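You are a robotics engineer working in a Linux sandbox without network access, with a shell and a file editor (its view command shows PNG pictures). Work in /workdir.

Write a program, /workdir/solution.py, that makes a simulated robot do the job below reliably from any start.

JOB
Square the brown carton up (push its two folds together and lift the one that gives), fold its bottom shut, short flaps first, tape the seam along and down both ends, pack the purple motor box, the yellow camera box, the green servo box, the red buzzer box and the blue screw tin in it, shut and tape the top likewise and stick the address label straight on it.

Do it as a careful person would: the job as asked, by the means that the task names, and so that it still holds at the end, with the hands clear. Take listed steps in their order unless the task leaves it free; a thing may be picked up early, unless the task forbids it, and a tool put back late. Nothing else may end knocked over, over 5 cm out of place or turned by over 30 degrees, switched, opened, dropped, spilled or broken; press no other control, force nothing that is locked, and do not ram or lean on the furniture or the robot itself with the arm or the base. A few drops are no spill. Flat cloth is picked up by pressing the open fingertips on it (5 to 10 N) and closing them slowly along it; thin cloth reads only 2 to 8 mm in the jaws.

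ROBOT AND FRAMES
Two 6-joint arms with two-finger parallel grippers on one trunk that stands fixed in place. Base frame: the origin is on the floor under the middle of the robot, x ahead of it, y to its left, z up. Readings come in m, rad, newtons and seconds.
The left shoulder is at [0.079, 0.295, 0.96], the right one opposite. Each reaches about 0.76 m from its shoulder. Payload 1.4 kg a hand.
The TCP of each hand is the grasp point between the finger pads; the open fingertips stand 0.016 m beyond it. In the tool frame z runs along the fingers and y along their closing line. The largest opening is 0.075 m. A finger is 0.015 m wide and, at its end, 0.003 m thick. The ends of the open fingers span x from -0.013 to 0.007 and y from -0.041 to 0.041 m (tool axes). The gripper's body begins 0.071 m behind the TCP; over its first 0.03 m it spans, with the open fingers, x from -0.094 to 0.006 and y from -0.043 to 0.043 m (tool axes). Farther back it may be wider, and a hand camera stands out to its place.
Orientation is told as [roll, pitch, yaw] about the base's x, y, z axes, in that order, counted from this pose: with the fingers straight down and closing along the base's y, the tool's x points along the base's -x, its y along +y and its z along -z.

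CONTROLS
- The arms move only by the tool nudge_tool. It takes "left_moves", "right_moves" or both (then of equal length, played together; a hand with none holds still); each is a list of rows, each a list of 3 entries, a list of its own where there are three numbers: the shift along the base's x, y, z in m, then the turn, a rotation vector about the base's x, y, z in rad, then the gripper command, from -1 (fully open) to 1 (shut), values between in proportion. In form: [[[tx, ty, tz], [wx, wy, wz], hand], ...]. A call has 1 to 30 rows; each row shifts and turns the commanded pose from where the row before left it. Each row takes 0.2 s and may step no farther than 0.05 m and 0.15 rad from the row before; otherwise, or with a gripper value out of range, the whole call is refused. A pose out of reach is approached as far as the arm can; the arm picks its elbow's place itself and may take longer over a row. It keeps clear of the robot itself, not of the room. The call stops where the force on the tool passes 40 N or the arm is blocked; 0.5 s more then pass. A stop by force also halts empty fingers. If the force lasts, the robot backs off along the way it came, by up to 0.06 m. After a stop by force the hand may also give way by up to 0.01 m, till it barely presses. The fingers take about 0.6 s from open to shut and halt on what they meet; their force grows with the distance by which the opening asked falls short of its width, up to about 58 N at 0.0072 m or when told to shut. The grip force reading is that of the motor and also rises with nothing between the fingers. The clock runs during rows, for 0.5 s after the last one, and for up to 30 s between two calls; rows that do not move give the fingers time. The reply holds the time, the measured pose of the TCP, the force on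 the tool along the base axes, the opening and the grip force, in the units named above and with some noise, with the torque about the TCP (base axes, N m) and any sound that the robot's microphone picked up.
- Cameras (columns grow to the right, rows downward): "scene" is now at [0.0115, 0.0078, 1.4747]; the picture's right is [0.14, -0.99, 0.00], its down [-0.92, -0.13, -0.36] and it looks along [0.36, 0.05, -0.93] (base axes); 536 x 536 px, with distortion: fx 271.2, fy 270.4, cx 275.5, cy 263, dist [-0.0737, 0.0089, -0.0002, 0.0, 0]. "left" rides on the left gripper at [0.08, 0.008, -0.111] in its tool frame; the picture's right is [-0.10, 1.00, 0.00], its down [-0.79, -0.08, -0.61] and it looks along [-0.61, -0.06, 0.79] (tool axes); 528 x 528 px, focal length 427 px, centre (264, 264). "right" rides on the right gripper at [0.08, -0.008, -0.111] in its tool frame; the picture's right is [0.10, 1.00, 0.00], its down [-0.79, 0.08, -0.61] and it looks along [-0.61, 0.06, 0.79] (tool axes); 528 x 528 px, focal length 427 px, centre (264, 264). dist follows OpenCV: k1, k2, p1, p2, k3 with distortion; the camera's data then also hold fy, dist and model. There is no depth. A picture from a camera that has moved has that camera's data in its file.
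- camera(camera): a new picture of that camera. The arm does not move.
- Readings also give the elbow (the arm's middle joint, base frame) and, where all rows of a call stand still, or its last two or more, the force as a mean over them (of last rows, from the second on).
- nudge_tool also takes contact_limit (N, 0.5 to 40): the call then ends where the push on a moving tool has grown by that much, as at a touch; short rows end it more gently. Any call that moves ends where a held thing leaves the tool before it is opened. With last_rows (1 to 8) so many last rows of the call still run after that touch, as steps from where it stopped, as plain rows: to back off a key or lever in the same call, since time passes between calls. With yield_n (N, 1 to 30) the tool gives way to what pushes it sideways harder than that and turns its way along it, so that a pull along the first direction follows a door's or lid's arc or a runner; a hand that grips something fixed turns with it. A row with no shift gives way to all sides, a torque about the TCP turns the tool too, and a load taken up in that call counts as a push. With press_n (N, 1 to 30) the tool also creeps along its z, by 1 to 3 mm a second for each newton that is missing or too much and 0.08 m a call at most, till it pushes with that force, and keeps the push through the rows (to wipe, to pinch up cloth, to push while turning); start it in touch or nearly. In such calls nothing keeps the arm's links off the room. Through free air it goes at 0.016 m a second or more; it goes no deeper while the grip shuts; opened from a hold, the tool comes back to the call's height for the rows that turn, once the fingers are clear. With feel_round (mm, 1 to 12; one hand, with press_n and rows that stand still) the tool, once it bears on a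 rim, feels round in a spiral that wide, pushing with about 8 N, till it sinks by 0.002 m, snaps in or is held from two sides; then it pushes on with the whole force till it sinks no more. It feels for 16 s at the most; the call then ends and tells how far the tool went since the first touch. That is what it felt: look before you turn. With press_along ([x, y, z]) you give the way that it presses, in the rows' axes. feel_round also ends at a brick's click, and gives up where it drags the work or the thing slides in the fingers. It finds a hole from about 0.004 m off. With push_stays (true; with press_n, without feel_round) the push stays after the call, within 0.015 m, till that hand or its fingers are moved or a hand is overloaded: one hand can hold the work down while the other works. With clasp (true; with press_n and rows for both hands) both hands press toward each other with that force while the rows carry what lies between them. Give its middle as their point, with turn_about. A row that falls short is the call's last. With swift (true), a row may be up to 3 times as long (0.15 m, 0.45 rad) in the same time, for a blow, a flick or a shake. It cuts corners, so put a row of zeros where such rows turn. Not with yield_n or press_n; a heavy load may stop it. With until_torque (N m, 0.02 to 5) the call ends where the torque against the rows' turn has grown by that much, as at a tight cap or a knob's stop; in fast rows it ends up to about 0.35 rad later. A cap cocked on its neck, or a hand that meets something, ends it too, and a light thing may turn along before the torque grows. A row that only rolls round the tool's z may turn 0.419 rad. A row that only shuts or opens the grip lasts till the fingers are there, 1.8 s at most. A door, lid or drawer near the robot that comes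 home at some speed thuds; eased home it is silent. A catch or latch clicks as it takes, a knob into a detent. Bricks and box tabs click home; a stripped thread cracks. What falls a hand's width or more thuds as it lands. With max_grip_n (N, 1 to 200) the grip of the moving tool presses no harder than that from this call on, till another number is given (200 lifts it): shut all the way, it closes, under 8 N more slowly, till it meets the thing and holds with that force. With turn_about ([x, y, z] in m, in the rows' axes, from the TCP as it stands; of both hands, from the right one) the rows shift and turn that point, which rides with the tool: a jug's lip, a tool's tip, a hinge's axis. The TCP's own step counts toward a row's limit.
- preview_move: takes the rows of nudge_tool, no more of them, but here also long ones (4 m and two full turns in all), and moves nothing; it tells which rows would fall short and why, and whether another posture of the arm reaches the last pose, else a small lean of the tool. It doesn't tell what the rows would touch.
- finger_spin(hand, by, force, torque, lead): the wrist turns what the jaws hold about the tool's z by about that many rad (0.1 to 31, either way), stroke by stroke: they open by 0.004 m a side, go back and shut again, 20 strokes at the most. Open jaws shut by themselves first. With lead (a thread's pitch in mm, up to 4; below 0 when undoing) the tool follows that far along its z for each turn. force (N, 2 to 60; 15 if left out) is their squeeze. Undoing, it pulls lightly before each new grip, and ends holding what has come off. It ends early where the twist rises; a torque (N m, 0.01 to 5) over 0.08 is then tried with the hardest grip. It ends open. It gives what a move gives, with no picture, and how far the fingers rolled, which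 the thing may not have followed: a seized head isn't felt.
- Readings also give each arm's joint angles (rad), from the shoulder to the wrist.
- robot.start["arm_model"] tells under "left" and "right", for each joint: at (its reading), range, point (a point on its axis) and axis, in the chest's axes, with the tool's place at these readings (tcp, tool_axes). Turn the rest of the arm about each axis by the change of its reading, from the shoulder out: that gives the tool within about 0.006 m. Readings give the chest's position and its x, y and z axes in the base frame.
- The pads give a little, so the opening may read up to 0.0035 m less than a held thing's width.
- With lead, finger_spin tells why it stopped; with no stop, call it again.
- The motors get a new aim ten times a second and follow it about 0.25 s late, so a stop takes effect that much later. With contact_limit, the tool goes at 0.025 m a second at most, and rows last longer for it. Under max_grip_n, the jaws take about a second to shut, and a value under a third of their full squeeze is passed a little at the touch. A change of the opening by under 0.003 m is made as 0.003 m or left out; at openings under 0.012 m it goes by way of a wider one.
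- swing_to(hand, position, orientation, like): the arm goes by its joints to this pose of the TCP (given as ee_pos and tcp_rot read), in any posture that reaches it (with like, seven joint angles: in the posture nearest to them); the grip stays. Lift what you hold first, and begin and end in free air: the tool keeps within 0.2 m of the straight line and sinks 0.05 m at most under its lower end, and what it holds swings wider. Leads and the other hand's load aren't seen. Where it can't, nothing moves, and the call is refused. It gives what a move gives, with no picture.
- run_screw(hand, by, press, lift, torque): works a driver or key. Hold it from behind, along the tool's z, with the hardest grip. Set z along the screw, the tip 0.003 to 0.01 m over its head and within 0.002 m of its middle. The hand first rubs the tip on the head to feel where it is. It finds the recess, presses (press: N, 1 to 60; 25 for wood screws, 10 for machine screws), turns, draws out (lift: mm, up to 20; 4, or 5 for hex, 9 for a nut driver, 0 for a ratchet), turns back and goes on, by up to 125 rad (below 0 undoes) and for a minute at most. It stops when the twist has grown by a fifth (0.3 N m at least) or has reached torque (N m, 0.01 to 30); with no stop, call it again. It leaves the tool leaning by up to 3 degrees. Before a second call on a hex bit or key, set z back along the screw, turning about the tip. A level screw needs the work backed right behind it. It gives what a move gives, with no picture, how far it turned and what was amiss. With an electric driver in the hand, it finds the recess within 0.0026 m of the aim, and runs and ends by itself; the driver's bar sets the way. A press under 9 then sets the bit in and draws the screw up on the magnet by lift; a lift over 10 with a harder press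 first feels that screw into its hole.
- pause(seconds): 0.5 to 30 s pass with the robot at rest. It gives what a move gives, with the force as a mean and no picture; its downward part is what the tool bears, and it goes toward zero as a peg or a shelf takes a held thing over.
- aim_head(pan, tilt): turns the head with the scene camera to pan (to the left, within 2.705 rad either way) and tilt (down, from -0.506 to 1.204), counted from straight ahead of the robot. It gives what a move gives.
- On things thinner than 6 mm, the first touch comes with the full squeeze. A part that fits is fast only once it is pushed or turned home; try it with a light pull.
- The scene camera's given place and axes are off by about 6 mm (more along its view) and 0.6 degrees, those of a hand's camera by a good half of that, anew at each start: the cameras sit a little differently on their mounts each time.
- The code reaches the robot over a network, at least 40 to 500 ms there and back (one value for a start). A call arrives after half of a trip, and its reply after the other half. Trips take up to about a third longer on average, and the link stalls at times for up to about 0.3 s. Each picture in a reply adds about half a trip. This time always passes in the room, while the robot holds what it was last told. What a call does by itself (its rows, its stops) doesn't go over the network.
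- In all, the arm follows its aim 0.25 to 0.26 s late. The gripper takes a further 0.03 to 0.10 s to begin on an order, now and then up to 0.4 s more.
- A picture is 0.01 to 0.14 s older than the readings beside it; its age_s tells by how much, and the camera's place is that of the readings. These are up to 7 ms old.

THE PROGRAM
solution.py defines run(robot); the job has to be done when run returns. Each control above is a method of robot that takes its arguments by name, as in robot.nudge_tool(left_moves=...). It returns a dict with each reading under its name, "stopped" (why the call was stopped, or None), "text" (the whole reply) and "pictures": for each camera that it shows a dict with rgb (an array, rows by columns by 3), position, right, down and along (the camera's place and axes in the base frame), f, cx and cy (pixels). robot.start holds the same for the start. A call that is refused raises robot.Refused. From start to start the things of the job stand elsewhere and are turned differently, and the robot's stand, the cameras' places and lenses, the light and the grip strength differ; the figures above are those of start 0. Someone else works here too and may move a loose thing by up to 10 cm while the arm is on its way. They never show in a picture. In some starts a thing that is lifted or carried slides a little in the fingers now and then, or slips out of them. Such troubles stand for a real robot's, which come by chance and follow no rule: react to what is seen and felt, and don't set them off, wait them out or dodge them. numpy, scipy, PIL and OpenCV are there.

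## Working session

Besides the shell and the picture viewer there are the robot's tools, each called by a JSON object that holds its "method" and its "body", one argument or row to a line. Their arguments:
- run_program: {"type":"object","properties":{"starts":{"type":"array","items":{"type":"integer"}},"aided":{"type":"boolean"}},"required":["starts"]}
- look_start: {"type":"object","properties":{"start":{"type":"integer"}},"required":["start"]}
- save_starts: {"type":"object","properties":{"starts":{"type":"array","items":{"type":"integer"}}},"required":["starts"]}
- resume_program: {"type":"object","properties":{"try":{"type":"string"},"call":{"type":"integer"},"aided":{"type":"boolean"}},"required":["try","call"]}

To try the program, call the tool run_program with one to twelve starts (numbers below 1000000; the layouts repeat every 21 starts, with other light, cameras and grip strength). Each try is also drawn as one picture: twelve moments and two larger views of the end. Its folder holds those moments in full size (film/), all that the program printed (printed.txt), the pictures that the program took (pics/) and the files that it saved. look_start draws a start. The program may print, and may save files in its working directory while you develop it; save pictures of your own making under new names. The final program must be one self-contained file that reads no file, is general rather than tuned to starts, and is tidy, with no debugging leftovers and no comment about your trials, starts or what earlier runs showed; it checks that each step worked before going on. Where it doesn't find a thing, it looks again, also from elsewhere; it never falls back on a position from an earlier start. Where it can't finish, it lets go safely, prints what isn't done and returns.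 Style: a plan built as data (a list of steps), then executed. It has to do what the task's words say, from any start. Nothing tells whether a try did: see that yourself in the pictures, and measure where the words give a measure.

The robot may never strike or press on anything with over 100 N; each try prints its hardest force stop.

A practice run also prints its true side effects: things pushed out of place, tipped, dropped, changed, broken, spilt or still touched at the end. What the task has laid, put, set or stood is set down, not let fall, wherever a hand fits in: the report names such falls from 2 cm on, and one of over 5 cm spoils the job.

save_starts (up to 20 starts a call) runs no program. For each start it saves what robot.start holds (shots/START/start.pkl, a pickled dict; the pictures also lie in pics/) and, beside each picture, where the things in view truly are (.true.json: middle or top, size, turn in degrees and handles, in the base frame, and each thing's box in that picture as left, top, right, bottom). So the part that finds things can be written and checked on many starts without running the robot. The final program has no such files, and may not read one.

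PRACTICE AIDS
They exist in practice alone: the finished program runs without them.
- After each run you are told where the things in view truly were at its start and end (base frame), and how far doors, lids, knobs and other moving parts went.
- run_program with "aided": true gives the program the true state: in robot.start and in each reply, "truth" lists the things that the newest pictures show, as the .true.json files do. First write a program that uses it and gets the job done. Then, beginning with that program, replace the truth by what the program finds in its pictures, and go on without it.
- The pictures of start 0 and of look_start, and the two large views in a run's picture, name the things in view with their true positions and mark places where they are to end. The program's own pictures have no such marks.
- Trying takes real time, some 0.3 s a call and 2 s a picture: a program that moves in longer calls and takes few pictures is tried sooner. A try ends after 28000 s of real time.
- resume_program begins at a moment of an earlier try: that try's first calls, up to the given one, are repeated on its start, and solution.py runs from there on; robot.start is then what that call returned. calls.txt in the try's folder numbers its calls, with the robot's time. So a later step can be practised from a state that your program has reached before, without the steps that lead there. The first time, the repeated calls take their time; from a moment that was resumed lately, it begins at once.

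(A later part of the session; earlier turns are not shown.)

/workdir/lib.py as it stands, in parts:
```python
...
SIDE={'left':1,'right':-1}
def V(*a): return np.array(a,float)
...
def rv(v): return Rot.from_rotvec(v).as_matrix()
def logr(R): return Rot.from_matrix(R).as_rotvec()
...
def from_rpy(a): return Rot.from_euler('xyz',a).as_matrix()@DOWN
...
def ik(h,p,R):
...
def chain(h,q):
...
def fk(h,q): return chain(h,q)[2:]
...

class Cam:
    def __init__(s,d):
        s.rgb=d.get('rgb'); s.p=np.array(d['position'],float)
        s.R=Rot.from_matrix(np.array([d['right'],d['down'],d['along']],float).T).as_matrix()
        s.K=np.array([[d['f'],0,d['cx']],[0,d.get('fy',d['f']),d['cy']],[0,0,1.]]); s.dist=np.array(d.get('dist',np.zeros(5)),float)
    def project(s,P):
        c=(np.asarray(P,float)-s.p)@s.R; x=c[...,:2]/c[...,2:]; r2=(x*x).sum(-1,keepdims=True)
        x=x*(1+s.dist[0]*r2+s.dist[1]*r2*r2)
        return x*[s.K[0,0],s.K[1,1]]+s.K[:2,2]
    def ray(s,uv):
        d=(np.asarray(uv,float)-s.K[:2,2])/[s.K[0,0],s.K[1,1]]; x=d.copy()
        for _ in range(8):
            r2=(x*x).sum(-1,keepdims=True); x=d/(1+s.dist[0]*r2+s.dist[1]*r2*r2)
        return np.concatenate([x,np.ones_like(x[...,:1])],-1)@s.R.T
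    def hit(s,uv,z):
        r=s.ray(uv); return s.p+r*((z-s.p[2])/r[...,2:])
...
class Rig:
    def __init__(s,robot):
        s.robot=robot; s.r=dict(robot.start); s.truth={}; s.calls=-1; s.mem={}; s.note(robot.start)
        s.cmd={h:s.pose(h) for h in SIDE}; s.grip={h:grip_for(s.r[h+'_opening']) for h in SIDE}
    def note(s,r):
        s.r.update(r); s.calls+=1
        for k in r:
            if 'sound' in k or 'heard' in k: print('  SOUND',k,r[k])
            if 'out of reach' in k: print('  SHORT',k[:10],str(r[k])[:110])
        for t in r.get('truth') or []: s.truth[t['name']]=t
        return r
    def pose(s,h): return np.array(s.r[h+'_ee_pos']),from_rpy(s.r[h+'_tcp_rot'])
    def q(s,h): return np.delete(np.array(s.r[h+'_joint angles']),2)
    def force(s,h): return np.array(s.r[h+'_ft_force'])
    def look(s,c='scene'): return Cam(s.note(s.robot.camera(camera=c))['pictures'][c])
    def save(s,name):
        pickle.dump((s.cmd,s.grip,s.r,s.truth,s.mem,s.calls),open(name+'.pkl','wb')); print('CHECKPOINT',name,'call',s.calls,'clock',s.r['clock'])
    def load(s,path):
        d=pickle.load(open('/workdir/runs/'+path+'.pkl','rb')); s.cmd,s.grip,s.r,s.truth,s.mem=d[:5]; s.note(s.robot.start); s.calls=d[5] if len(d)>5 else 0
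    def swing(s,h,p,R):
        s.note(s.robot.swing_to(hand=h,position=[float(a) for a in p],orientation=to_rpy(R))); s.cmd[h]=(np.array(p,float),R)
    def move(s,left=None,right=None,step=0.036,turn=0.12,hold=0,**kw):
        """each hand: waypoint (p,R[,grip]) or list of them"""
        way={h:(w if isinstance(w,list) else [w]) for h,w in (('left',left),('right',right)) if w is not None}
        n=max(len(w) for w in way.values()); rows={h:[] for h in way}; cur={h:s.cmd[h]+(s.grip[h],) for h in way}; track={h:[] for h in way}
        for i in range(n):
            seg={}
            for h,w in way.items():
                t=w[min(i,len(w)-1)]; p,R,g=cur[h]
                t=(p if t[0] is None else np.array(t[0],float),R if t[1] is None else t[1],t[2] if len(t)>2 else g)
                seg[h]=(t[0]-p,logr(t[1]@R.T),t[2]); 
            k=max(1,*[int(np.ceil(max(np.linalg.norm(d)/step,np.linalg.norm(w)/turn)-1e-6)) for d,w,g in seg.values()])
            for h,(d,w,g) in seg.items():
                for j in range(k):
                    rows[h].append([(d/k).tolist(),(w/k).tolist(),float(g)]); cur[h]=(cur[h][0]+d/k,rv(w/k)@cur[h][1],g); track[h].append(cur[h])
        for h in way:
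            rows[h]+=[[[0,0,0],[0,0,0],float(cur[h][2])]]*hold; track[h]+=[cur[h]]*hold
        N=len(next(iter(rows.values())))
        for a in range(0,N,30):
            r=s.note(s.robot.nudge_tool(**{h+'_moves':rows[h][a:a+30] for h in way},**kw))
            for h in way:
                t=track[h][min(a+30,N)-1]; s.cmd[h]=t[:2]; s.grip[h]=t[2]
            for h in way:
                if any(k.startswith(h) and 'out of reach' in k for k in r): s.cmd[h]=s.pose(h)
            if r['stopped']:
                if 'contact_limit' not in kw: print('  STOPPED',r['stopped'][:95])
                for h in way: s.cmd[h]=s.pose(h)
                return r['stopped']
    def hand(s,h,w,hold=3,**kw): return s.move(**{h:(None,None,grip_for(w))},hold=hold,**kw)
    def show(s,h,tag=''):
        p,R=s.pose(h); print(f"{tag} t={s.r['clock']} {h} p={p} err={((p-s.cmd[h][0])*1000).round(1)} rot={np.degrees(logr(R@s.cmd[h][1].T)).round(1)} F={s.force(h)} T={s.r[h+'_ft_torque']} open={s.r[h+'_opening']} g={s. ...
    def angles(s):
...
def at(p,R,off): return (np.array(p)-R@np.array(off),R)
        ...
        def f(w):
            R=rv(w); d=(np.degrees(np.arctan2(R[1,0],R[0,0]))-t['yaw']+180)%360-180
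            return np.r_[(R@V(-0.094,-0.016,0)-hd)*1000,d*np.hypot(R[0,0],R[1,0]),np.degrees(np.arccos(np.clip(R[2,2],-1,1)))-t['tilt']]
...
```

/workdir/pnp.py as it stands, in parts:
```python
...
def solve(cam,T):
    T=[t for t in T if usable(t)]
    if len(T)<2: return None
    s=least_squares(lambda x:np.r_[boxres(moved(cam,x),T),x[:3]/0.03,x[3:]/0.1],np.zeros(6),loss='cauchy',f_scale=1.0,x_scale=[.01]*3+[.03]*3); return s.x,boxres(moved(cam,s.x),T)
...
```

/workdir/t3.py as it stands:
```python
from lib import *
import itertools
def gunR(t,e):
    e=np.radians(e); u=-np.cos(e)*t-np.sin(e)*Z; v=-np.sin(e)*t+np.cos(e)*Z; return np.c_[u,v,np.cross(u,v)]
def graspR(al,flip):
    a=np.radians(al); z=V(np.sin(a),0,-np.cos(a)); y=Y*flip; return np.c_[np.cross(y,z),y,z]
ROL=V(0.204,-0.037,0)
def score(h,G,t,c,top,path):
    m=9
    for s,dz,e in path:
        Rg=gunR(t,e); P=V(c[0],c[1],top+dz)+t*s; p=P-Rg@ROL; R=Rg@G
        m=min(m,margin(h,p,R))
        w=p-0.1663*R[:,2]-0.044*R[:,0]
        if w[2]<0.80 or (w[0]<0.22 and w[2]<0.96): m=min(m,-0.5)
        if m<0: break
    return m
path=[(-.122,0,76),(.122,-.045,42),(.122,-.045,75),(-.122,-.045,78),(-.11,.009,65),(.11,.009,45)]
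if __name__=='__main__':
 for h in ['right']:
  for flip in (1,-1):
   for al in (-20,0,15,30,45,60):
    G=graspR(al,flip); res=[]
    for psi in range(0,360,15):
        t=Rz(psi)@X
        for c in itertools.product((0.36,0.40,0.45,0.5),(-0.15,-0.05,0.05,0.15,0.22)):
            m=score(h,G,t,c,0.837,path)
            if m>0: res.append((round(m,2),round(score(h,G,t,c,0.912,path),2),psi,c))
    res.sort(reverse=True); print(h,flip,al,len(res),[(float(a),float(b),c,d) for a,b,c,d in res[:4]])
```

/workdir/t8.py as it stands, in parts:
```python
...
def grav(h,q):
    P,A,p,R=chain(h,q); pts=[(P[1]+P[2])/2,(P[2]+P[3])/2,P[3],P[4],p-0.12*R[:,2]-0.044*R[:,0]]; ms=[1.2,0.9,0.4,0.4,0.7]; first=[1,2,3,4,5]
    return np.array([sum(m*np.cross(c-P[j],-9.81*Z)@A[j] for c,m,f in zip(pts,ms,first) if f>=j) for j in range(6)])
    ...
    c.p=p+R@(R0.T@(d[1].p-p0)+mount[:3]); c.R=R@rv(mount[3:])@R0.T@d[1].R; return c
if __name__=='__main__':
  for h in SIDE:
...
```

View /workdir/v/a.png

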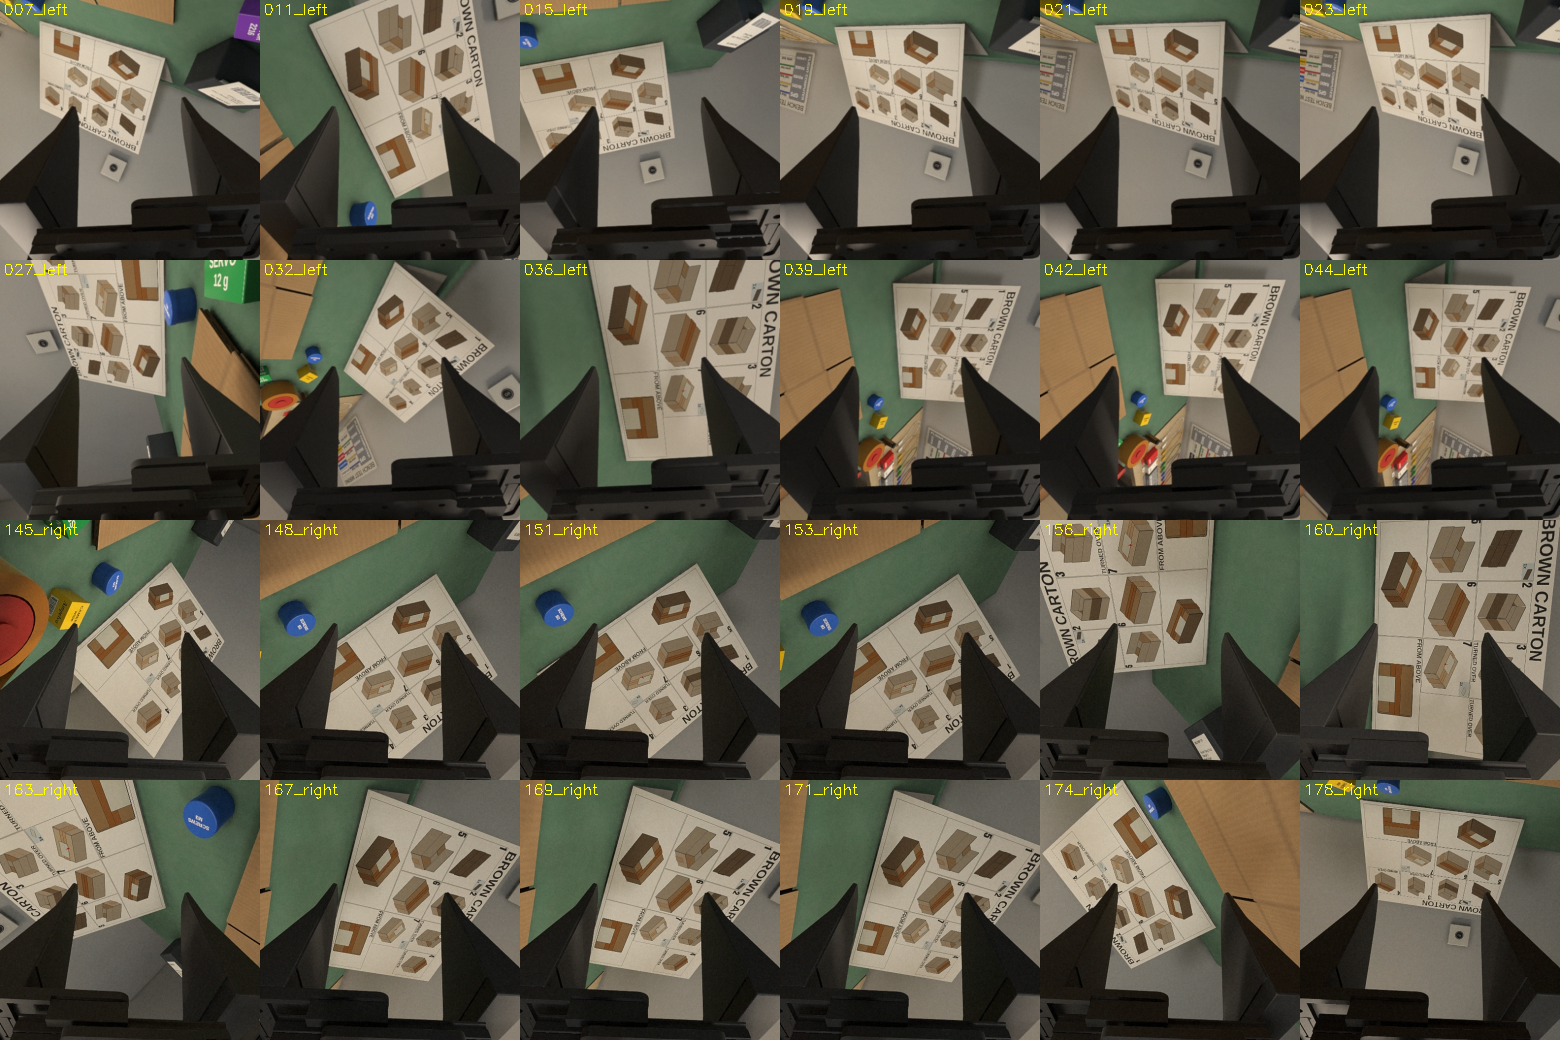

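```bash
cd /workdir; cat > ba.py <<'EOF'
from lib import *
from scipy.sparse import coo_matrix
from scipy.sparse.csgraph import connected_components
SIFT=cv2.SIFT_create(nfeatures=900,contrastThreshold=0.03,enable_precise_upscale=True)
def hand_mask(cam,h):
    m=np.full(cam.rgb.shape[:2],255,np.uint8)
    if h!='scene':
        s=25*SIDE[h]*0
        for poly in ([(0,330),(135,195),(170,195),(170,390),(360,390),(360,185),(395,185),(528,330),(528,528),(0,528)],): cv2.fillPoly(m,[np.array(poly)],0)
    return m
def features(cam,h):
    g=cv2.cvtColor(cam.rgb,cv2.COLOR_RGB2GRAY); g=np.clip(g*(230/np.percentile(g,99)),0,255).astype(np.uint8)
    k,d=SIFT.detectAndCompute(g,hand_mask(cam,h)); uv=np.array([a.pt for a in k]); d=np.sqrt(d/d.sum(1,keepdims=True))
    r=cam.ray(uv)@cam.R; return r[:,:2],d.astype(np.float32),np.array([a.size for a in k])
def match(A,B,ca,cb):
    S=A[1]@B[1].T; j=S.argmax(1); i=np.arange(len(j)); top=np.partition(S,-2,axis=1)[:,-2:]
    ok=(S.argmax(0)[j]==i)&(1-top[:,1]<0.64*(1-top[:,0])); i,j=i[ok],j[ok]
    if len(i)<10: return None
    ra=np.c_[A[0][i],np.ones(len(i))]@ca.R.T; rb=np.c_[B[0][j],np.ones(len(j))]@cb.R.T
    H,inl=cv2.findHomography(A[0][i],B[0][j],cv2.RANSAC,2.0/427)
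    if H is None or inl.sum()<12: return None
    inl=inl[:,0]>0; return i[inl],j[inl]
def tracks(F,cams):
    off=np.cumsum([0]+[len(f[0]) for f in F]); E=[]
    for a in range(len(F)):
        for b in range(a):
            m=match(F[a],F[b],cams[a],cams[b])
            if m is not None: E.append(np.c_[m[0]+off[a],m[1]+off[b]])
    E=np.vstack(E); n,lab=connected_components(coo_matrix((np.ones(len(E)),E.T),shape=(off[-1],)*2),directed=False)
    pic=np.repeat(np.arange(len(F)),np.diff(off)); xy=np.vstack([f[0] for f in F]); sz=np.concatenate([f[2] for f in F])
    keep=np.bincount(lab)[lab]>=4; lab=np.unique(lab[keep],return_inverse=True)[1]
    return pic[keep],lab,xy[keep],sz[keep]
def triangulate(P,R,pic,lab,xy):
    r=np.einsum('nij,nj->ni',R[pic],np.c_[xy,np.ones(len(xy))]); r/=np.linalg.norm(r,axis=1)[:,None]; M=np.eye(3)-r[:,:,None]*r[:,None]
    n=lab.max()+1; A=np.zeros((n,3,3)); b=np.zeros((n,3)); np.add.at(A,lab,M); np.add.at(b,lab,np.einsum('nij,nj->ni',M,P[pic]))
    return np.linalg.solve(A+1e-9*np.eye(3),b[...,None])[...,0],np.linalg.eigvalsh(A)[:,0]
def skew(v):
    S=np.zeros(v.shape[:-1]+(3,3)); S[...,0,1],S[...,0,2],S[...,1,2]=-v[...,2],v[...,1],-v[...,0]; return S-np.swapaxes(S,-1,-2)
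def reduced(P,R,Xp,pic,lab,xy,f,scale,sig):
    """normal equations over per-picture (shift, turn) with the points eliminated"""
    d=Xp[lab]-P[pic]; c=np.einsum('nji,nj->ni',R[pic],d); z=np.maximum(c[:,2],0.02); e=(c[:,:2]/z[:,None]-xy)*f[pic,None]; en=np.linalg.norm(e,axis=1)
    w=1/(1+(en/scale)**2)/sig**2; Jc=np.zeros((len(z),2,3)); Jc[:,0,0]=Jc[:,1,1]=1/z; Jc[:,:,2]=-c[:,:2]/z[:,None]**2
    JX=Jc@np.swapaxes(R[pic],1,2)*f[pic,None,None]; JP=np.concatenate([-JX,JX@skew(d)],2); N,n=len(P),len(Xp)
    T=lambda A:np.swapaxes(A,1,2)*w[:,None,None]
    U=np.zeros((N,6,6)); Vv=np.zeros((n,3,3))+np.eye(3)*10; W=np.zeros((N,n,6,3)); gp=np.zeros((N,6)); gx=np.zeros((n,3))
    np.add.at(U,pic,T(JP)@JP); np.add.at(Vv,lab,T(JX)@JX); np.add.at(W,(pic,lab),T(JP)@JX); np.add.at(gp,pic,(T(JP)@e[...,None])[...,0]); np.add.at(gx,lab,(T(JX)@e[...,None])[...,0])
    Vi=np.linalg.inv(Vv); Wf=W.transpose(0,2,1,3).reshape(6*N,3*n); Yf=(W@Vi).transpose(0,2,1,3).reshape(6*N,3*n)
    S=-Yf@Wf.T
    for i in range(N): S[6*i:6*i+6,6*i:6*i+6]+=U[i]
    return S,gp.ravel()-Yf@gx.ravel(),lambda dp:-(Vi@(gx+(dp@Wf).reshape(n,3))[...,None])[...,0],en
EOF
cat > t11.py <<'EOF'
from ba import *
import time,sys
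D,AM=pickle.load(open('runs/053_start4/cal.pkl','rb')); t0=time.time()
cams=[d[1] for d in D]; F=[features(d[1],d[0]) for d in D]; print('feat',time.time()-t0,np.median([len(f[0]) for f in F]))
pic,lab,xy,sz=tracks(F,cams); print('tracks',lab.max()+1,len(lab),time.time()-t0); print(np.bincount(pic))
P0=np.array([c.p for c in cams]); R0=np.array([c.R for c in cams]); P,R=P0.copy(),R0.copy(); f=np.array([c.K[0,0] for c in cams])
Xp,q=triangulate(P,R,pic,lab,xy); ok=(q>0.1)[lab]; pic,xy,sz=pic[ok],xy[ok],sz[ok]; lab=np.unique(lab[ok],return_inverse=True)[1]; Xp,q=triangulate(P,R,pic,lab,xy); print(len(Xp))
pri=np.tile(np.r_[[1/0.012**2]*3,[1/0.05**2]*3],len(P))
for sc in (30,15,8,4,2,1,1,0.7,0.7,0.7,0.7,0.7,0.7):
    S,g,back,en=reduced(P,R,Xp,pic,lab,xy,f,sc,max(0.5,sc/2)*np.ones(len(lab))); x=np.c_[P-P0,logr(R@np.swapaxes(R0,1,2))].ravel()
    dp=-np.linalg.solve(S+np.diag(pri),g+pri*x); Xp=Xp+back(dp); dp=dp.reshape(-1,6); P=P+dp[:,:3]; R=rv(dp[:,3:])@R; print(sc,np.median(en).round(2),(en<1).mean().round(2),end='; ')
pickle.dump((P,R,Xp,pic,lab,xy,f),open('v/ba53.pkl','wb'))
C=np.linalg.inv(S+np.diag(pri)); print()
for i in list(range(1,14))+list(range(40,50))+[0,-1,-2,-3,-4,-5]: print(D[i][0][0],((P-P0)[i]*1000).round(1),np.degrees(logr(R[i]@R0[i].T)).round(2),(np.sqrt(np.diag(C)).reshape(-1,6)[i]*1000).round(1))
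EOF
time python t11.py
```

```text
feat 3.6904003620147705 571.5
tracks 1556 22913 12.700759410858154
[193 357 429 363 514 522 512 306 344 335 394 379 383 245 423 296 429 446 435 475 364 216 406 412 398 290 234 421 492 493 482 314 216 417 505 503 472 410 356 238 229 109
 100 133  87 231 246 165 217 196 192 131 160 155 222 197 213 225 169 168 150 158 153 129 194 176 135 156 145 178 146 157 259 267 256 180 169 172 155 196 204 214]
1213
30 5.73 0.03; 15 0.65 0.68; 8 0.57 0.72; 4 0.56 0.73; 2 0.54 0.74; 1 0.52 0.75; 1 0.49 0.76; 0.7 0.48 0.76; 0.7 0.47 0.76; 0.7 0.46 0.76; 0.7 0.46 0.76; 0.7 0.46 0.76; 0.7 0.46 0.76; 
l [-2.  -0.7  5.4] [-0.63  0.95 -0.  ] [1.8 1.9 2.  3.7 4.6 3.8]
l [ 5.  -0.3  3.7] [ 1.79  0.5  -0.77] [1.4 1.5 1.5 3.7 4.5 3.9]
l [-1.3  4.9  0.7] [2.08 0.14 0.33] [1.5 2.1 2.1 3.7 4.9 4.3]
l [-2.6 -1.6  7.2] [-0.75  1.26  0.15] [1.8 1.9 1.8 3.6 4.5 3.7]
l [-2.7 -1.   7.3] [-0.75  1.19  0.25] [1.8 1.9 1.8 3.6 4.5 3.7]
l [-1.9 -1.7  6.9] [-0.72  1.19 -0.12] [1.8 1.9 1.8 3.6 4.5 3.7]
l [  1.2   7.3 -11.9] [ 2.67 -0.33 -0.66] [1.9 2.  1.9 3.7 4.5 3.8]
l [-6.2 -4.7  6.5] [0.16 1.33 0.31] [2.  2.  2.  3.7 4.6 3.8]
l [ 0.2 -1.1  5.3] [ 1.41  0.92 -0.17] [1.5 1.6 1.5 3.7 4.7 4. ]
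l [-1.3 -2.6  3.4] [ 0.59  1.25 -0.34] [1.9 1.9 1.9 3.7 4.6 3.8]
l [-1.4 -3.6  3.4] [ 0.62  1.28 -0.42] [1.9 1.9 1.9 3.7 4.6 3.8]
l [-2.  -1.6  3.7] [ 0.57  1.09 -0.02] [1.9 1.9 2.  3.7 4.6 3.8]
l [-3.7 -3.1 10. ] [-0.54  1.15  0.5 ] [2.1 2.1 2.2 3.7 4.7 3.8]
r [-1.9  4.3 -1.1] [0.45 0.29 0.22] [1.8 1.9 1.8 3.7 4.6 3.9]
r [-3.1  5.7  1.1] [1.07 0.79 0.27] [2.2 2.2 2.3 3.8 5.  4.1]
r [-1.8 -0.3 -4.5] [-1.29  0.75  0.52] [1.7 2.9 3.  4.5 6.8 6.4]
r [-1.3 -2.2 -5.2] [-1.27  0.42  0.6 ] [1.6 2.5 2.2 4.1 5.6 5.5]
r [-1.7 -1.  -4.4] [-1.33  0.77  0.21] [1.7 2.8 2.9 4.5 6.6 6.2]
r [ 3.3 -2.5  2.7] [-3.35  0.96  0.04] [1.6 1.7 1.7 3.8 4.7 4.1]
r [-1.9  1.8 -6.7] [-1.49  0.35  0.31] [1.6 1.6 1.7 3.7 4.9 4. ]
r [ 2.2 -3.5 -1.3] [-1.84  1.44  0.3 ] [1.9 2.  1.9 3.7 4.6 3.9]
r [  4.9  -7.6 -16.8] [-3.83 -0.32  0.59] [1.5 1.6 1.6 3.7 4.6 3.8]
r [  3.3  -6.7 -18.8] [-4.02 -0.24  0.7 ] [1.6 1.6 1.7 3.7 4.6 3.8]
s [-11.3   7.2  -0.6] [ 1.23 -0.51 -0.72] [5.  4.  6.4 4.1 7.9 4.4]
s [-13.7   5.5  -3.7] [ 1.29 -0.72 -0.63] [4.8 3.8 6.2 4.  7.7 4.3]
s [-6.2  8.1  3.9] [ 1.14 -0.23 -0.84] [4.8 3.8 6.1 4.  7.6 4.3]
s [-13.3   8.2  -7.1] [ 1.38 -1.08 -0.67] [5.  4.1 6.3 4.1 7.8 4.4]
s [-11.1   3.1   3.6] [ 1.15 -0.06 -0.53] [6.1 5.  7.2 4.6 9.1 5. ]
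s [-10.    6.7   1.2] [ 1.28 -0.26 -0.54] [5.4 4.5 6.3 4.3 8.  4.7]
real	0m14.460s
user	0m24.821s
sys	0m0.688s
```

```bash
cd /workdir; cat > t12.py <<'EOF'
from ba import *
from t8 import grav
D,AM=pickle.load(open('runs/053_start4/cal.pkl','rb')); P,R,Xp,pic,lab,xy,f=pickle.load(open('v/ba53.pkl','rb'))
cams=[d[1] for d in D]; P0=np.array([c.p for c in cams]); R0=np.array([c.R for c in cams]); N=len(D)
S,g,back,en=reduced(P,R,Xp,pic,lab,xy,f,0.7,0.5*np.ones(len(lab))); xh=np.c_[P-P0,logr(R@np.swapaxes(R0,1,2))].ravel(); b=S@xh-g
def Jq(h,q,pc): Pj,A,p,Rt=chain(h,q); return np.vstack([np.cross(A,pc-Pj).T,A.T])
def build(feats,noise,extra=None):
    cols=[];sig=[];names=[]
    def add(name,blocks,s):
        k=len(s); M=np.zeros((N,6,k))
        for i,B in blocks: M[i]=B
        cols.append(M.reshape(6*N,k)); sig.extend(s); names.append((name,k))
    def mount(i): Z3=np.zeros((3,3)); return np.block([[R0[i],Z3],[Z3,R0[i]]])
    add('scene',[(i,mount(i)) for i in range(N) if D[i][0]=='scene'],[.006]*3+[.008]*3)
    for h in SIDE:
        I=[i for i in range(N) if D[i][0]==h]; add(h[0]+' mount',[(i,mount(i)) for i in I],[.003]*3+[.005]*3)
        for name,fn,s in feats: add(h[0]+' '+name,[(i,Jq(h,D[i][3],P0[i])*fn(h,D[i])) for i in I],s)
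    n=len(names)
    for i in range(N):
        if D[i][0]!='scene': add(i,[(i,Jq(D[i][0],D[i][3],P0[i]))],noise)
    A=np.hstack(cols)*sig; H=A.T@S@A+np.eye(A.shape[1]); u=np.linalg.solve(H,A.T@b); ll=-0.5*(xh@S@xh-2*xh@g-(A.T@b)@u)-0.5*np.linalg.slogdet(H)[1]
    th=u*sig; sd=np.sqrt(np.diag(np.linalg.inv(H)))*sig; o={};k=0
    for nm,c in names: o[nm]=(th[k:k+c],sd[k:k+c]); k+=c
    return ll,o
OFF=('off',lambda h,d:np.ones(6),[.04]*6); GR=('grav',lambda h,d:grav(h,d[3]),[.01,.01,.01,.03,.05,.05]); SG=('sgn g',lambda h,d:np.tanh(grav(h,d[3])/0.05),[.01]*6)
DIR=('dir',lambda h,d:np.sign(d[3]-d[4]['q0']),[.01]*6); ERR=('err',lambda h,d:d[4]['qc']-d[3],[.5]*6); SC=('scale',lambda h,d:d[3]-V(0,0.3,1.3,0.5,1.57,0),[.02]*6)
S1=('sin',lambda h,d:np.sin(d[3]),[.02]*6);C1=('cos',lambda h,d:np.cos(d[3]),[.02]*6)
if __name__=='__main__':
  for fe in ([OFF],[OFF,GR],[OFF,GR,SG],[OFF,GR,DIR],[OFF,GR,ERR],[OFF,GR,DIR,SC],[OFF,GR,DIR,S1,C1]):
    r=[(build(fe,[s]*6),s) for s in(0.001,0.002,0.004)]; (ll,o),s=max(r,key=lambda a:a[0][0]); print([a[0] for a in fe],round(ll),s,'rms',(np.array([v[0] for k,v in o.items() if isinstance(k,int)]).std(0)*1000).round(1))
    if len(fe) in(2,4) or fe[-1] is DIR:
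        for k,v in o.items():
            if isinstance(k,str): print('   ',k,(v[0]*1000).round(1),(v[1]*1000).round(1))
EOF
time python t12.py
```

```text
['off'] -1357 0.004 rms [2.4 3.1 2.7 3.3 4.2 3.2]
['off', 'grav'] -1328 0.002 rms [2.1 1.6 1.6 1.4 1.9 2.3]
    scene [ -7.5   7.6  -1.5 -11.5  -6.3   9.6] [1.2 1.2 0.6 1.2 1.1 0.6]
    l mount [ 1.6  1.5 -1.3 -3.  -1.6 -2.1] [0.6 0.2 0.4 0.4 3.  3.9]
    l off [-4.2  8.5 -0.9 28.9 -9.2 12.9] [0.9 1.6 3.1 1.4 0.5 4.9]
    l grav [ 0.   0.7  0.6 11.1 37.5 -0. ] [10.   0.1  0.7  1.6  2.7 50. ]
    r mount [-0.9 -2.9  3.7  0.   6.9  4.8] [0.6 0.2 0.4 0.4 3.  3.9]
    r off [ -2.9   5.2   5.4  42.1   5.5 -30.8] [0.8 2.4 3.7 2.1 0.6 4.9]
    r grav [ 0.   0.8  0.6  0.1  1.5 -0. ] [10.   0.2  0.8  2.2  2.9 50. ]
['off', 'grav', 'sgn g'] -1324 0.002 rms [2.1 1.6 1.6 1.3 1.8 2.2]
['off', 'grav', 'dir'] -1331 0.002 rms [1.8 1.5 1.6 1.3 1.9 2.1]
    scene [ -7.5   7.9  -1.2 -11.4  -6.3   9.5] [1.2 1.2 0.6 1.2 1.1 0.6]
    l mount [ 1.7  1.6 -1.4 -3.1 -1.4 -2.2] [0.6 0.2 0.4 0.4 3.  3.9]
    l off [-4.2  8.  -0.9 28.7 -9.2 13.4] [0.9 1.7 3.2 1.4 0.6 4.9]
    l grav [ 0.   0.8  0.6 11.3 37.  -0. ] [10.   0.2  0.7  1.7  2.7 50. ]
    l dir [-1.2 -0.9 -0.2 -0.1 -1.  -1.5] [0.4 0.4 0.5 0.5 0.4 0.4]
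    r mount [-0.9 -2.8  3.6 -0.1  7.1  4.9] [0.6 0.2 0.4 0.4 3.  3.9]
    r off [ -2.5   4.8   3.7  44.4   5.9 -30.7] [0.8 2.5 3.8 2.3 0.6 4.9]
    r grav [ 0.   1.   0.8 -2.1 -0.1 -0. ] [10.   0.2  0.8  2.5  3.  50. ]
    r dir [-1.  -1.3 -0.8 -1.7 -1.4 -0.4] [0.4 0.4 0.5 0.6 0.4 0.4]
['off', 'grav', 'err'] -1318 0.002 rms [1.9 1.4 1.6 1.4 1.9 2.1]
['off', 'grav', 'dir', 'scale'] -1336 0.002 rms [1.6 1.4 1.6 1.3 1.6 1.8]
    scene [ -7.7   8.   -1.2 -11.4  -6.4   9.3] [1.2 1.2 0.6 1.2 1.1 0.6]
    l mount [ 1.8  1.5 -1.8 -3.3 -1.5 -2.2] [0.6 0.2 0.4 0.5 3.  3.9]
    l off [-4.6 15.7 -4.5 26.1 -8.8 12.5] [1.  7.5 4.3 2.  0.6 4.9]
    l grav [ 0.  -0.   0.9 14.8 20.9 -0. ] [10.   1.   0.9  2.6  8.5 50. ]
    l dir [-1.  -1.1 -0.4 -0.4 -0.8 -0.9] [0.4 0.4 0.5 0.6 0.4 0.5]
    l scale [-1.2  6.4  1.9  3.5 -3.5 -1.1] [1.  6.6 1.5 1.5 1.8 0.5]
    r mount [-1.  -3.5  4.7  0.6  6.3  4.5] [0.6 0.2 0.4 0.5 3.  3.9]
    r off [ -4.8  11.6   1.3  40.9   6.  -31. ] [1.  6.3 5.6 3.  0.6 4.9]
    r grav [ 0.  -0.4  1.8  1.1 22.4 -0. ] [10.   0.9  1.   3.8 12.2 50. ]
    r dir [-1.7 -1.3 -1.1 -1.6 -1.4 -0.6] [0.4 0.4 0.5 0.7 0.4 0.4]
    r scale [ 6.6 10.3  3.7  3.1  5.8  0. ] [1.3 5.5 1.9 1.7 2.5 0.4]
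['off', 'grav', 'dir', 'sin', 'cos'] -1336 0.002 rms [1.5 1.4 1.5 1.1 1.6 1.7]
real	0m2.568s
user	0m4.057s
sys	0m0.219s
```

```bash
cd /workdir; cat > t13.py <<'EOF'
from t12 import *
ll,o=build([OFF,('grav',lambda h,d:grav(h,d[3]),[1e-5,.001,.001,.005,.01,.01]),SG],[0.002]*6)
for k,v in o.items():
    if isinstance(k,str): print('   ',k,(v[0]*1000).round(1),(v[1]*1000).round(1))
D2=pickle.load(open('runs/052_start4/cal.pkl','rb'))[0]
for h in SIDE:
    E=[d for d in D+D2 if d[0]==h]; e=np.array([d[3]-d[4]['qc'] for d in E]); G_=np.array([grav(h,d[3]) for d in E]); s=np.array([np.sign(d[4]['qc']-d[4]['q0']) for d in E])
    for j in range(6):
        A=np.c_[np.ones(len(E)),G_[:,j],s[:,j]]; c=np.linalg.lstsq(A,e[:,j],rcond=None)[0]; r=e[:,j]-A@c
        print(h,j,'std',(e[:,j].std()*1000).round(1),'coef',(c*1000).round(1),'res',(1.48*np.median(abs(r))*1000).round(1),'g range',G_[:,j].min().round(2),G_[:,j].max().round(2))
print([((d[3]-d[4]['qc'])*1000).round() for d in D[1:12]])
EOF
python t13.py
```

```text
    scene [ -7.5   7.9  -1.3 -11.4  -6.3   9.6] [1.2 1.2 0.6 1.2 1.1 0.6]
    l mount [ 1.6  1.5 -1.3 -2.9 -1.9 -2.3] [0.6 0.2 0.4 0.4 3.  3.9]
    l off [-4.1  8.   0.8 28.1 -8.9 13.2] [ 0.9  9.8 10.   1.4  0.5  4.9]
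    l grav [ 0.   0.7  0.3  7.6 12.9 -0. ] [ 0.   0.1  0.5  2.   5.3 10. ]
    l sgn g [ 0.   0.5  0.   3.1  5.  -0. ] [10.   9.7  9.7  1.2  1.  10. ]
    r mount [-1.  -2.9  3.8  0.1  6.9  4.8] [0.6 0.2 0.4 0.4 3.  3.9]
    r off [ -2.7   5.6   6.1  39.9   5.7 -30.6] [ 0.8  9.9 10.1  2.3  0.6  4.9]
    r grav [ 0.   0.8  0.4 -0.9 -9.7 -0. ] [ 0.   0.2  0.6  2.3  5.6 10. ]
    r sgn g [ 0.   0.4  0.4  3.   2.6 -0. ] [10.   9.7  9.7  2.1  1.1 10. ]
left 0 std 2.3 coef [ 1.   0.  -0.9] res 2.3 g range 0.0 0.0
left 1 std 5.5 coef [ 0.5  0.  -4. ] res 3.0 g range -0.56 11.96
left 2 std 6.1 coef [-0.3 -0.1 -2.7] res 3.4 g range 2.62 5.75
left 3 std 10.5 coef [ 0.6  0.8 -8.9] res 4.8 g range -0.36 1.07
left 4 std 9.9 coef [ 1.1  7.2 -8.9] res 3.7 g range -0.3 0.28
left 5 std 9.4 coef [ 1.8 -0.  -8.7] res 3.1 g range -0.0 0.0
right 0 std 1.9 coef [ 0.   0.  -0.3] res 1.6 g range 0.0 0.0
right 1 std 5.9 coef [ 2.4 -0.6 -3.1] res 4.2 g range 0.43 12.62
right 2 std 5.9 coef [19.  -3.5 -1.8] res 5.3 g range 2.97 5.76
right 3 std 11.4 coef [ 1.4  0.9 -9.5] res 5.8 g range -0.31 1.09
right 4 std 11.2 coef [  0.1  10.7 -10.3] res 2.3 g range -0.25 0.3
right 5 std 9.4 coef [-0.2  0.  -8.7] res 3.2 g range -0.0 0.0
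[array([ -2.,  -3.,  -2.,  17.,   6., -15.]), array([ 2., -1.,  1., 13., -6., 12.]), array([-1.,  5., -1.,  0., 10., -5.]), array([ 3.,  3., -5., 14., 17., 13.]), array([-0., -4.,  6.,  7.,  8., 10.]), array([  3.,   7.,  -0., -15.,  -6.,  -8.]), array([ -0.,  -3.,   6.,  -7., -12., -20.]), array([ 5.,  6., -1., -9., 15., 14.]), array([  2., -11.,  15.,  -1.,  -9.,   9.]), array([ 7.,  1., -4., 16., 13., 11.]), array([-0., -1.,  0., 16., -9., -7.])]
```

```bash
cd /workdir
python - <<'EOF'
import re
s=open('/workdir/lib.py').read()
s=s.replace('''class Cam:''','''OFF4={'left':V(-4.1,8.5,0.8,29.5,-8.9,13.2)/1e3,'right':V(-2.7,6,6.3,38,5.7,-30.6)/1e3}
MOUNT4={'left':V(1.6,1.5,-1.3,-2.9,-1.9,-2.3)/1e3,'right':V(-1,-2.9,3.8,0.1,6.9,4.8)/1e3,'scene':V(-7.5,7.9,-1.3,-11.4,-6.3,9.6)/1e3}
def gravity(h,q):
    P,A,p,R=chain(h,q); C=np.array([(P[1]+P[2])/2,(P[2]+P[3])/2,P[3],P[4],p-0.12*R[:,2]-0.044*R[:,0]]); W=-9.81*np.outer([1.2,0.9,0.4,0.4,0.7],Z)
    return np.array([np.cross(C[max(j-1,0):]-P[j],W[max(j-1,0):]).sum(0)@A[j] for j in range(6)])
def slack(h,q):
    t=gravity(h,q); return (V(0,0.75,0.4,3,3,0)*t+V(0,0,0,3,3.8,0)*np.tanh(t/0.05))/1e3
def shifted(h,w,q,dq):
    p0,R0=fk(h,q); p1,R1=fk(h,q+dq); D=R1@R0.T; return p1+D@(w[0]-p0),D@w[1]
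class Cam:''')
s=s.replace('''s.calls=-1; s.mem={}; s.note''','''s.calls=-1; s.mem={}; s.off=OFF4; s.mount=MOUNT4; s.note''')
s=s.replace('''s.cmd={h:s.pose(h) for h in SIDE}; s.grip''','''s.cmd={h:s.pose(h) for h in SIDE}; s.raw={h:s.read(h) for h in SIDE}; s.grip''')
s=s.replace('''    def pose(s,h): return np.array(s.r[h+'_ee_pos']),from_rpy(s.r[h+'_tcp_rot'])
    def q(s,h): return np.delete(np.array(s.r[h+'_joint angles']),2)
''','''    def read(s,h): return np.array(s.r[h+'_ee_pos']),from_rpy(s.r[h+'_tcp_rot'])
    def qr(s,h): return np.delete(np.array(s.r[h+'_joint angles']),2)
    def q(s,h): q=s.qr(h); return q+s.off[h]+slack(h,q)
    def pose(s,h): q=s.qr(h); return shifted(h,s.read(h),q,s.q(h)-q)
    def toraw(s,h,w):
        q=ik(h,*w[:2]); q=s.q(h) if q is None else q; return shifted(h,w,q,-s.off[h]-slack(h,q))
''')
s=s.replace('''    def look(s,c='scene'): return Cam(s.note(s.robot.camera(camera=c))['pictures'][c])
''','''    def look(s,c='scene'):
        cam=Cam(s.note(s.robot.camera(camera=c))['pictures'][c])
        if c!='scene': q=s.qr(c); cam.p,cam.R=shifted(c,(cam.p,cam.R),q,s.q(c)-q)
        cam.p=cam.p+cam.R@s.mount[c][:3]; cam.R=cam.R@rv(s.mount[c][3:]); return cam
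''')
s=s.replace('''(s.cmd,s.grip,s.r,s.truth,s.mem,s.calls),open''','''(s.cmd,s.grip,s.r,s.truth,s.mem,s.calls,s.raw),open''')
s=s.replace('''s.calls=d[5] if len(d)>5 else 0
''','''s.calls=d[5] if len(d)>5 else 0
        if len(d)>6: s.raw=d[6]
        else: s.raw=dict(s.cmd); s.cmd={h:shifted(h,s.raw[h],s.qr(h),s.q(h)-s.qr(h)) for h in SIDE}
''')
a=s.index("    def move(s,left"); b=s.index("    def hand(s,h,w")
s=s[:a]+'''    def move(s,left=None,right=None,step=0.036,turn=0.12,hold=0,**kw):
        """each hand: waypoint (p,R[,grip]) or list of them"""
        way={h:(w if isinstance(w,list) else [w]) for h,w in (('left',left),('right',right)) if w is not None}
        n=max(len(w) for w in way.values()); cur={h:s.cmd[h]+(s.grip[h],) for h in way}; track={h:[] for h in way}
        for i in range(n):
            seg={}
            for h,w in way.items():
                t=w[min(i,len(w)-1)]; p,R,g=cur[h]
                t=(p if t[0] is None else np.array(t[0],float),R if t[1] is None else t[1],t[2] if len(t)>2 else g)
                seg[h]=(t[0]-p,logr(t[1]@R.T),t[2]); 
            k=max(1,*[int(np.ceil(max(np.linalg.norm(d)/step,np.linalg.norm(w)/turn)-1e-6)) for d,w,g in seg.values()])
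            for h,(d,w,g) in seg.items():
                for j in range(k): cur[h]=(cur[h][0]+d/k,rv(w/k)@cur[h][1],g); track[h].append(cur[h])
        rows={h:[] for h in way}; raws={h:[] for h in way}
        for h in way:
            track[h]+=[cur[h]]*hold; p,R=s.raw[h]; last=s.cmd[h]
            for t in track[h]:
                p1,R1=(p,R) if np.allclose(t[0],last[0],atol=1e-7) and np.allclose(t[1],last[1],atol=1e-7) else s.toraw(h,t); last=t
                rows[h].append([(p1-p).tolist(),(logr(R1@R.T).round(9)).tolist(),float(t[2])]); p,R=p1,R1; raws[h].append((p,R))
        N=len(next(iter(rows.values())))
        for a in range(0,N,30):
            r=s.note(s.robot.nudge_tool(**{h+'_moves':rows[h][a:a+30] for h in way},**kw))
            for h in way:
                t=track[h][min(a+30,N)-1]; s.cmd[h]=t[:2]; s.grip[h]=t[2]; s.raw[h]=raws[h][min(a+30,N)-1]
            for h in way:
                if r['stopped'] or any(k.startswith(h) and 'out of reach' in k for k in r): s.cmd[h]=s.pose(h); s.raw[h]=s.read(h)
            if r['stopped']:
                if 'contact_limit' not in kw: print('  STOPPED',r['stopped'][:95])
                return r['stopped']
'''+s[b:]
open('/workdir/lib.py','w').write(s)
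EOF
cat runs/051_start4/solution.py; cat runs/051_start4/printed.txt | tail -20; cat t6.py
```

```text
import sys; sys.path.insert(0,'/workdir')
from prim import *
def run(robot):
    g=Rig(robot); g.load('049_start4/a')
    n=Rz(60)@X
    longflaps(g,n,dwell=10); g.save('b')
    park(g,'left'); park(g,'right'); print(st(g)); take_gun(g); print(st(g)); g.save('d')
30 (array([ 9.5, -1.9,  2.5]), array([-4.,  2., -4.]), array([ 1., -3.,  2.])) (array([-6.5, -2.4, -1.7]), array([-1., -1., -1.]), array([ 3.,  1., -1.])) c=[0.495 0.022 0.861] yaw=150 up=-1.00 LW=87 FB=-0 BB=-6 LB=92 RB=93
60 (array([ 2.1, -0.4,  1.3]), array([ 4., -2.,  4.]), array([-1., -2., -0.])) (array([-5.9, -3.3, -0.6]), array([0., 1., 0.]), array([ 4.,  1., -1.])) c=[0.507 0.042 0.861] yaw=150 up=-1.00 LW=87 FB=1 LB=92 BB=-6 RB=93
90 (array([-5.5,  1.9, -0.6]), array([ 4., -1.,  1.]), array([-1., -2.,  0.])) (array([-1.5, -0.3,  2.8]), array([ 1.,  0., -0.]), array([ 3.,  1., -3.])) c=[0.512 0.051 0.861] yaw=150 up=-1.00 LW=87 FB=1 LB=92 RB=93 BB=-6
c=[0.512 0.051 0.861] yaw=150 up=-1.00 LW=87 FB=1 LB=92 RB=93 BB=-6
folded c=[0.512 0.051 0.861] yaw=150 up=-1.00 LW=87 BB=-6 FB=1 LB=92 RB=93
CHECKPOINT b call 189 clock 232.8
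c=[0.511 0.05  0.862] yaw=150 up=-1.00 LW=87 LB=92 BB=-6 FB=1
 t=266.5 right p=[ 0.4781 -0.4303  0.8749] err=[  2.7  -7.1 -10.1] rot=[-2.4 -0.   0.5] F=[ 1.2  0.1 -7.3] T=[-0.29, -0.08, 0.01] open=0.0217 g=53.6
c=[0.512 0.05  0.861] yaw=150 up=-1.00 LW=87 LB=92 BB=-6
CHECKPOINT d call 208 clock 266.5
from t3 import *
# margin map over travel yaw for several carton places, both heights
for flip,al in ((-1,20),(-1,35),(-1,5),(1,20),(1,45)):
    G=graspR(al,flip); print('flip',flip,'al',al)
    for c in ((0.40,0.0),(0.46,0.0),(0.40,0.08),(0.46,0.08),(0.52,0.04)):
        print('  ',c,' '.join(f"{psi}:{m:.2f}" for psi in range(0,360,15) for m in [min(score('right',G,Rz(psi)@X,c,z,path) for z in (0.837,0.912))] if m>0))
```

```bash
cd /workdir; cp runs/051_start4/solution.py solution.py; cat t3.py; cat runs/030_start4/solution.py
```

```text
from lib import *
import itertools
def gunR(t,e):
    e=np.radians(e); u=-np.cos(e)*t-np.sin(e)*Z; v=-np.sin(e)*t+np.cos(e)*Z; return np.c_[u,v,np.cross(u,v)]
def graspR(al,flip):
    a=np.radians(al); z=V(np.sin(a),0,-np.cos(a)); y=Y*flip; return np.c_[np.cross(y,z),y,z]
ROL=V(0.204,-0.037,0)
def score(h,G,t,c,top,path):
    m=9
    for s,dz,e in path:
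        Rg=gunR(t,e); P=V(c[0],c[1],top+dz)+t*s; p=P-Rg@ROL; R=Rg@G
        m=min(m,margin(h,p,R))
        w=p-0.1663*R[:,2]-0.044*R[:,0]
        if w[2]<0.80 or (w[0]<0.22 and w[2]<0.96): m=min(m,-0.5)
        if m<0: break
    return m
path=[(-.122,0,76),(.122,-.045,42),(.122,-.045,75),(-.122,-.045,78),(-.11,.009,65),(.11,.009,45)]
if __name__=='__main__':
 for h in ['right']:
  for flip in (1,-1):
   for al in (-20,0,15,30,45,60):
    G=graspR(al,flip); res=[]
    for psi in range(0,360,15):
        t=Rz(psi)@X
        for c in itertools.product((0.36,0.40,0.45,0.5),(-0.15,-0.05,0.05,0.15,0.22)):
            m=score(h,G,t,c,0.837,path)
            if m>0: res.append((round(m,2),round(score(h,G,t,c,0.912,path),2),psi,c))
    res.sort(reverse=True); print(h,flip,al,len(res),[(float(a),float(b),c,d) for a,b,c,d in res[:4]])
import sys; sys.path.insert(0,'/workdir')
from lib import *
def run(robot):
    g=Rig(robot); g.load('029_start4/b')
    G=g.mem['G']; ROL=g.mem['ROL']
    t=Rz(135)@X
    off=G.T@ROL
    def rol(): p,R=g.cmd['right']; return p+R@off
    def info(tag):
        g.show('right',tag); g.look('left'); c,R=gun_true(g.truth['red tape gun']); print('   roller',c+R@V(0.144,-0.053,0),'w',R[:,2],'e',np.degrees(np.arcsin(-R[2,0])).round(1), g.truth['brown carton']['centre'])
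    info('0')
    P=rol(); R=rv(-t*np.radians(8))@g.cmd['right'][1]
    g.move(right=at(P,R,off),hold=2,turn=0.04); info('lev')
    g.move(right=at(P-Z*0.006,R,off),hold=2,step=0.002); info('press')
    P=P-Z*0.006
    for k in range(2):
        P=P+t*0.025; g.move(right=at(P,R,off),hold=2,step=0.005); info('roll')
    g.look()
    g.save('a')
    for k in range(3):
        P=P+Z*0.02; g.move(right=at(P,R,off),hold=2,step=0.005); info('lift')
    print(brief(g)); print([t['name'] for t in g.r['truth'] if 'carton' not in t['name']])
```

{"method": "resume_program", "body": {
  "try": "049_start4",
  "call": 168,
  "aided": true
}}

```text
start 4: the program ran to its end; ended at 266 s after 40 calls; force stops 0; side effects: pc gun is still touched; picture: runs/054_start4/film.png
truly, at the start (base frame, m): brown carton middle [0.453, 0.122, 0.742], turned -90.0 degrees; purple motor box middle [0.457, 0.342, 0.764], turned 11.0 degrees; brown carton inside top [0.414, 0.122, 0.818], turned -90.0 degrees; yellow camera box middle [0.638, -0.199, 0.758], turned -35.0 degrees; green servo box middle [0.503, -0.2, 0.757], turned -158.0 degrees; red buzzer box middle [0.374, 0.324, 0.753], turned 97.0 degrees; blue screw tin middle [0.631, -0.108, 0.756], turned -2.0 degrees; address label middle [0.608, 0.371, 0.815], turned -114.0 degrees; brown carton left bottom flap middle [0.373, 0.157, 0.748], turned to 0.0 degrees (shut 90.0, open 0.0); brown carton front bottom flap middle [0.37, 0.122, 0.742], turned to 0.0 degrees (shut 90.0, open 0.0); brown carton left wall middle [0.453, 0.157, 0.748], turned to 2.0 degrees (shut 90.0, open 0.0); brown carton left top flap middle [0.533, 0.158, 0.748], turned to 0.0 degrees (shut 90.0, open 0.0); red tape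 gun middle [0.534, -0.318, 0.769], turned 3.0 degrees; brown carton front top flap middle [0.537, 0.122, 0.742], turned to 0.0 degrees (shut 90.0, open 0.0); brown carton back bottom flap middle [0.37, -0.028, 0.751], turned to 0.0 degrees (shut 90.0, open 0.0); brown carton back wall middle [0.454, -0.028, 0.751], turned to 178.0 degrees (shut 90.0, open 0.0)
truly, at the end (base frame, m): brown carton middle [0.446, -0.059, 0.861], turned -30.0 degrees; purple motor box middle [0.457, 0.342, 0.764], turned 11.0 degrees; brown carton inside top [0.485, 0.008, 0.901], turned -30.0 degrees; yellow camera box middle [0.638, -0.199, 0.758], turned -35.0 degrees; green servo box middle [0.503, -0.2, 0.757], turned -158.0 degrees; red buzzer box middle [0.374, 0.324, 0.753], turned 97.0 degrees; address label middle [0.608, 0.371, 0.815], turned -114.0 degrees; red tape gun middle [0.496, -0.388, 0.875], turned 71.0 degrees; white plug middle [0.784, -0.502, 0.745], turned -90.0 degrees; white plug middle [0.784, -0.558, 0.745], turned -90.0 degrees; brown carton left wall middle [0.391, 0.063, 0.861], turned to 87.7 degrees (shut 90.0, open 0.0); brown carton left bottom flap middle [0.423, 0.042, 0.902], turned to 92.0 degrees (shut 90.0, open 0.0); brown carton back bottom flap middle [0.514, 0.045, 0.931], turned to 51.5 degrees (shut 90.0, open 0.0); yellow plug middle [0.781, -0.622, 0.746], turned -90.0 degrees; label feeder middle [0.632, 0.36, 0.777], turned -114.0 degrees; brown carton back wall middle [0.529, 0.071, 0.861], turned to 92.3 degrees (shut 90.0, open 0.0)
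truly, parts that move: brown carton left bottom flap turns from 90 (shut) to 0 (open) degrees: 0 at the start, 0 to 92.1 on the way, 92 at the end; brown carton front bottom flap turns from 90 (shut) to 0 (open) degrees: 0 at the start, -0.4 to 88.7 on the way, 51.9 at the end; brown carton left wall turns from 90 (shut) to 0 (open) degrees: 2 at the start, 2 to 88.1 on the way, 87.7 at the end; brown carton left top flap turns from 90 (shut) to 0 (open) degrees: 0 at the start, 0 to 1.1 on the way, 1.1 at the end; brown carton front top flap turns from 90 (shut) to 0 (open) degrees: 0 at the start, 0 to 1.8 on the way, 1 at the end; brown carton back bottom flap turns from 90 (shut) to 0 (open) degrees: 0 at the start, -6.3 to 87.9 on the way, 51.5 at the end; brown carton back wall turns from 90 (shut) to 0 (open) degrees: 178 at the start, 91.9 to 178 on the way, 92.3 at the end; brown carton right bottom flap turns from 90 (shut) to 0 (open) degrees: 93.5 at the start, 93.4 to 93.5 on the way, 93.4 at the end
30 (array([11.8,  4.1,  3.3]), array([ 4.,  1., -1.]), array([-14., -13.,   5.])) (array([-8.2, -7.5,  0.4]), array([-2., -2., -1.]), array([8., 8., 2.])) c=[0.491 0.007 0.861] yaw=148 up=-1.00 LW=88 BB=27 FB=24 LB=92 RB=93
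60 (array([-4.8,  7.3, -0.3]), array([-1., -1.,  4.]), array([-15., -13.,   3.])) (array([-8.7, -7.7,  0.8]), array([-2., -0., -0.]), array([14., 11.,  5.])) c=[0.487 0.005 0.861] yaw=149 up=-1.00 LW=88 FB=56 BB=54 RB=93 LB=92
90 (array([-6.8,  3.7,  1.8]), array([-4., -4.,  5.]), array([-7., -3., -2.])) (array([1.3, 0.8, 5.3]), array([7., 7., 2.]), array([ 5.,  1., -2.])) c=[0.488 0.006 0.861] yaw=149 up=-1.00 LW=88 BB=83 FB=85 RB=93 LB=92
c=[0.488 0.006 0.861] yaw=149 up=-1.00 LW=88 BB=88 FB=89 RB=93 LB=92
folded c=[0.487 0.006 0.861] yaw=149 up=-1.00 LW=88 FB=52 BB=52 RB=93 LB=92
CHECKPOINT b call 189 clock 232.6
c=[0.487 0.005 0.862] yaw=149 up=-1.00 LW=88 LB=92 FB=52 BB=52
 t=265.7 right p=[ 0.483  -0.4462  0.8744] err=[  0.7  -7.1 -10.6] rot=[-2.4  0.5  0.1] F=[ 1.1  0.1 -6. ] T=[-0.31, -0.06, -0.01] open=0.0217 g=54.3
c=[0.488 0.005 0.861] yaw=149 up=-1.00 LW=88 LB=92 BB=52
CHECKPOINT d call 208 clock 265.7
```

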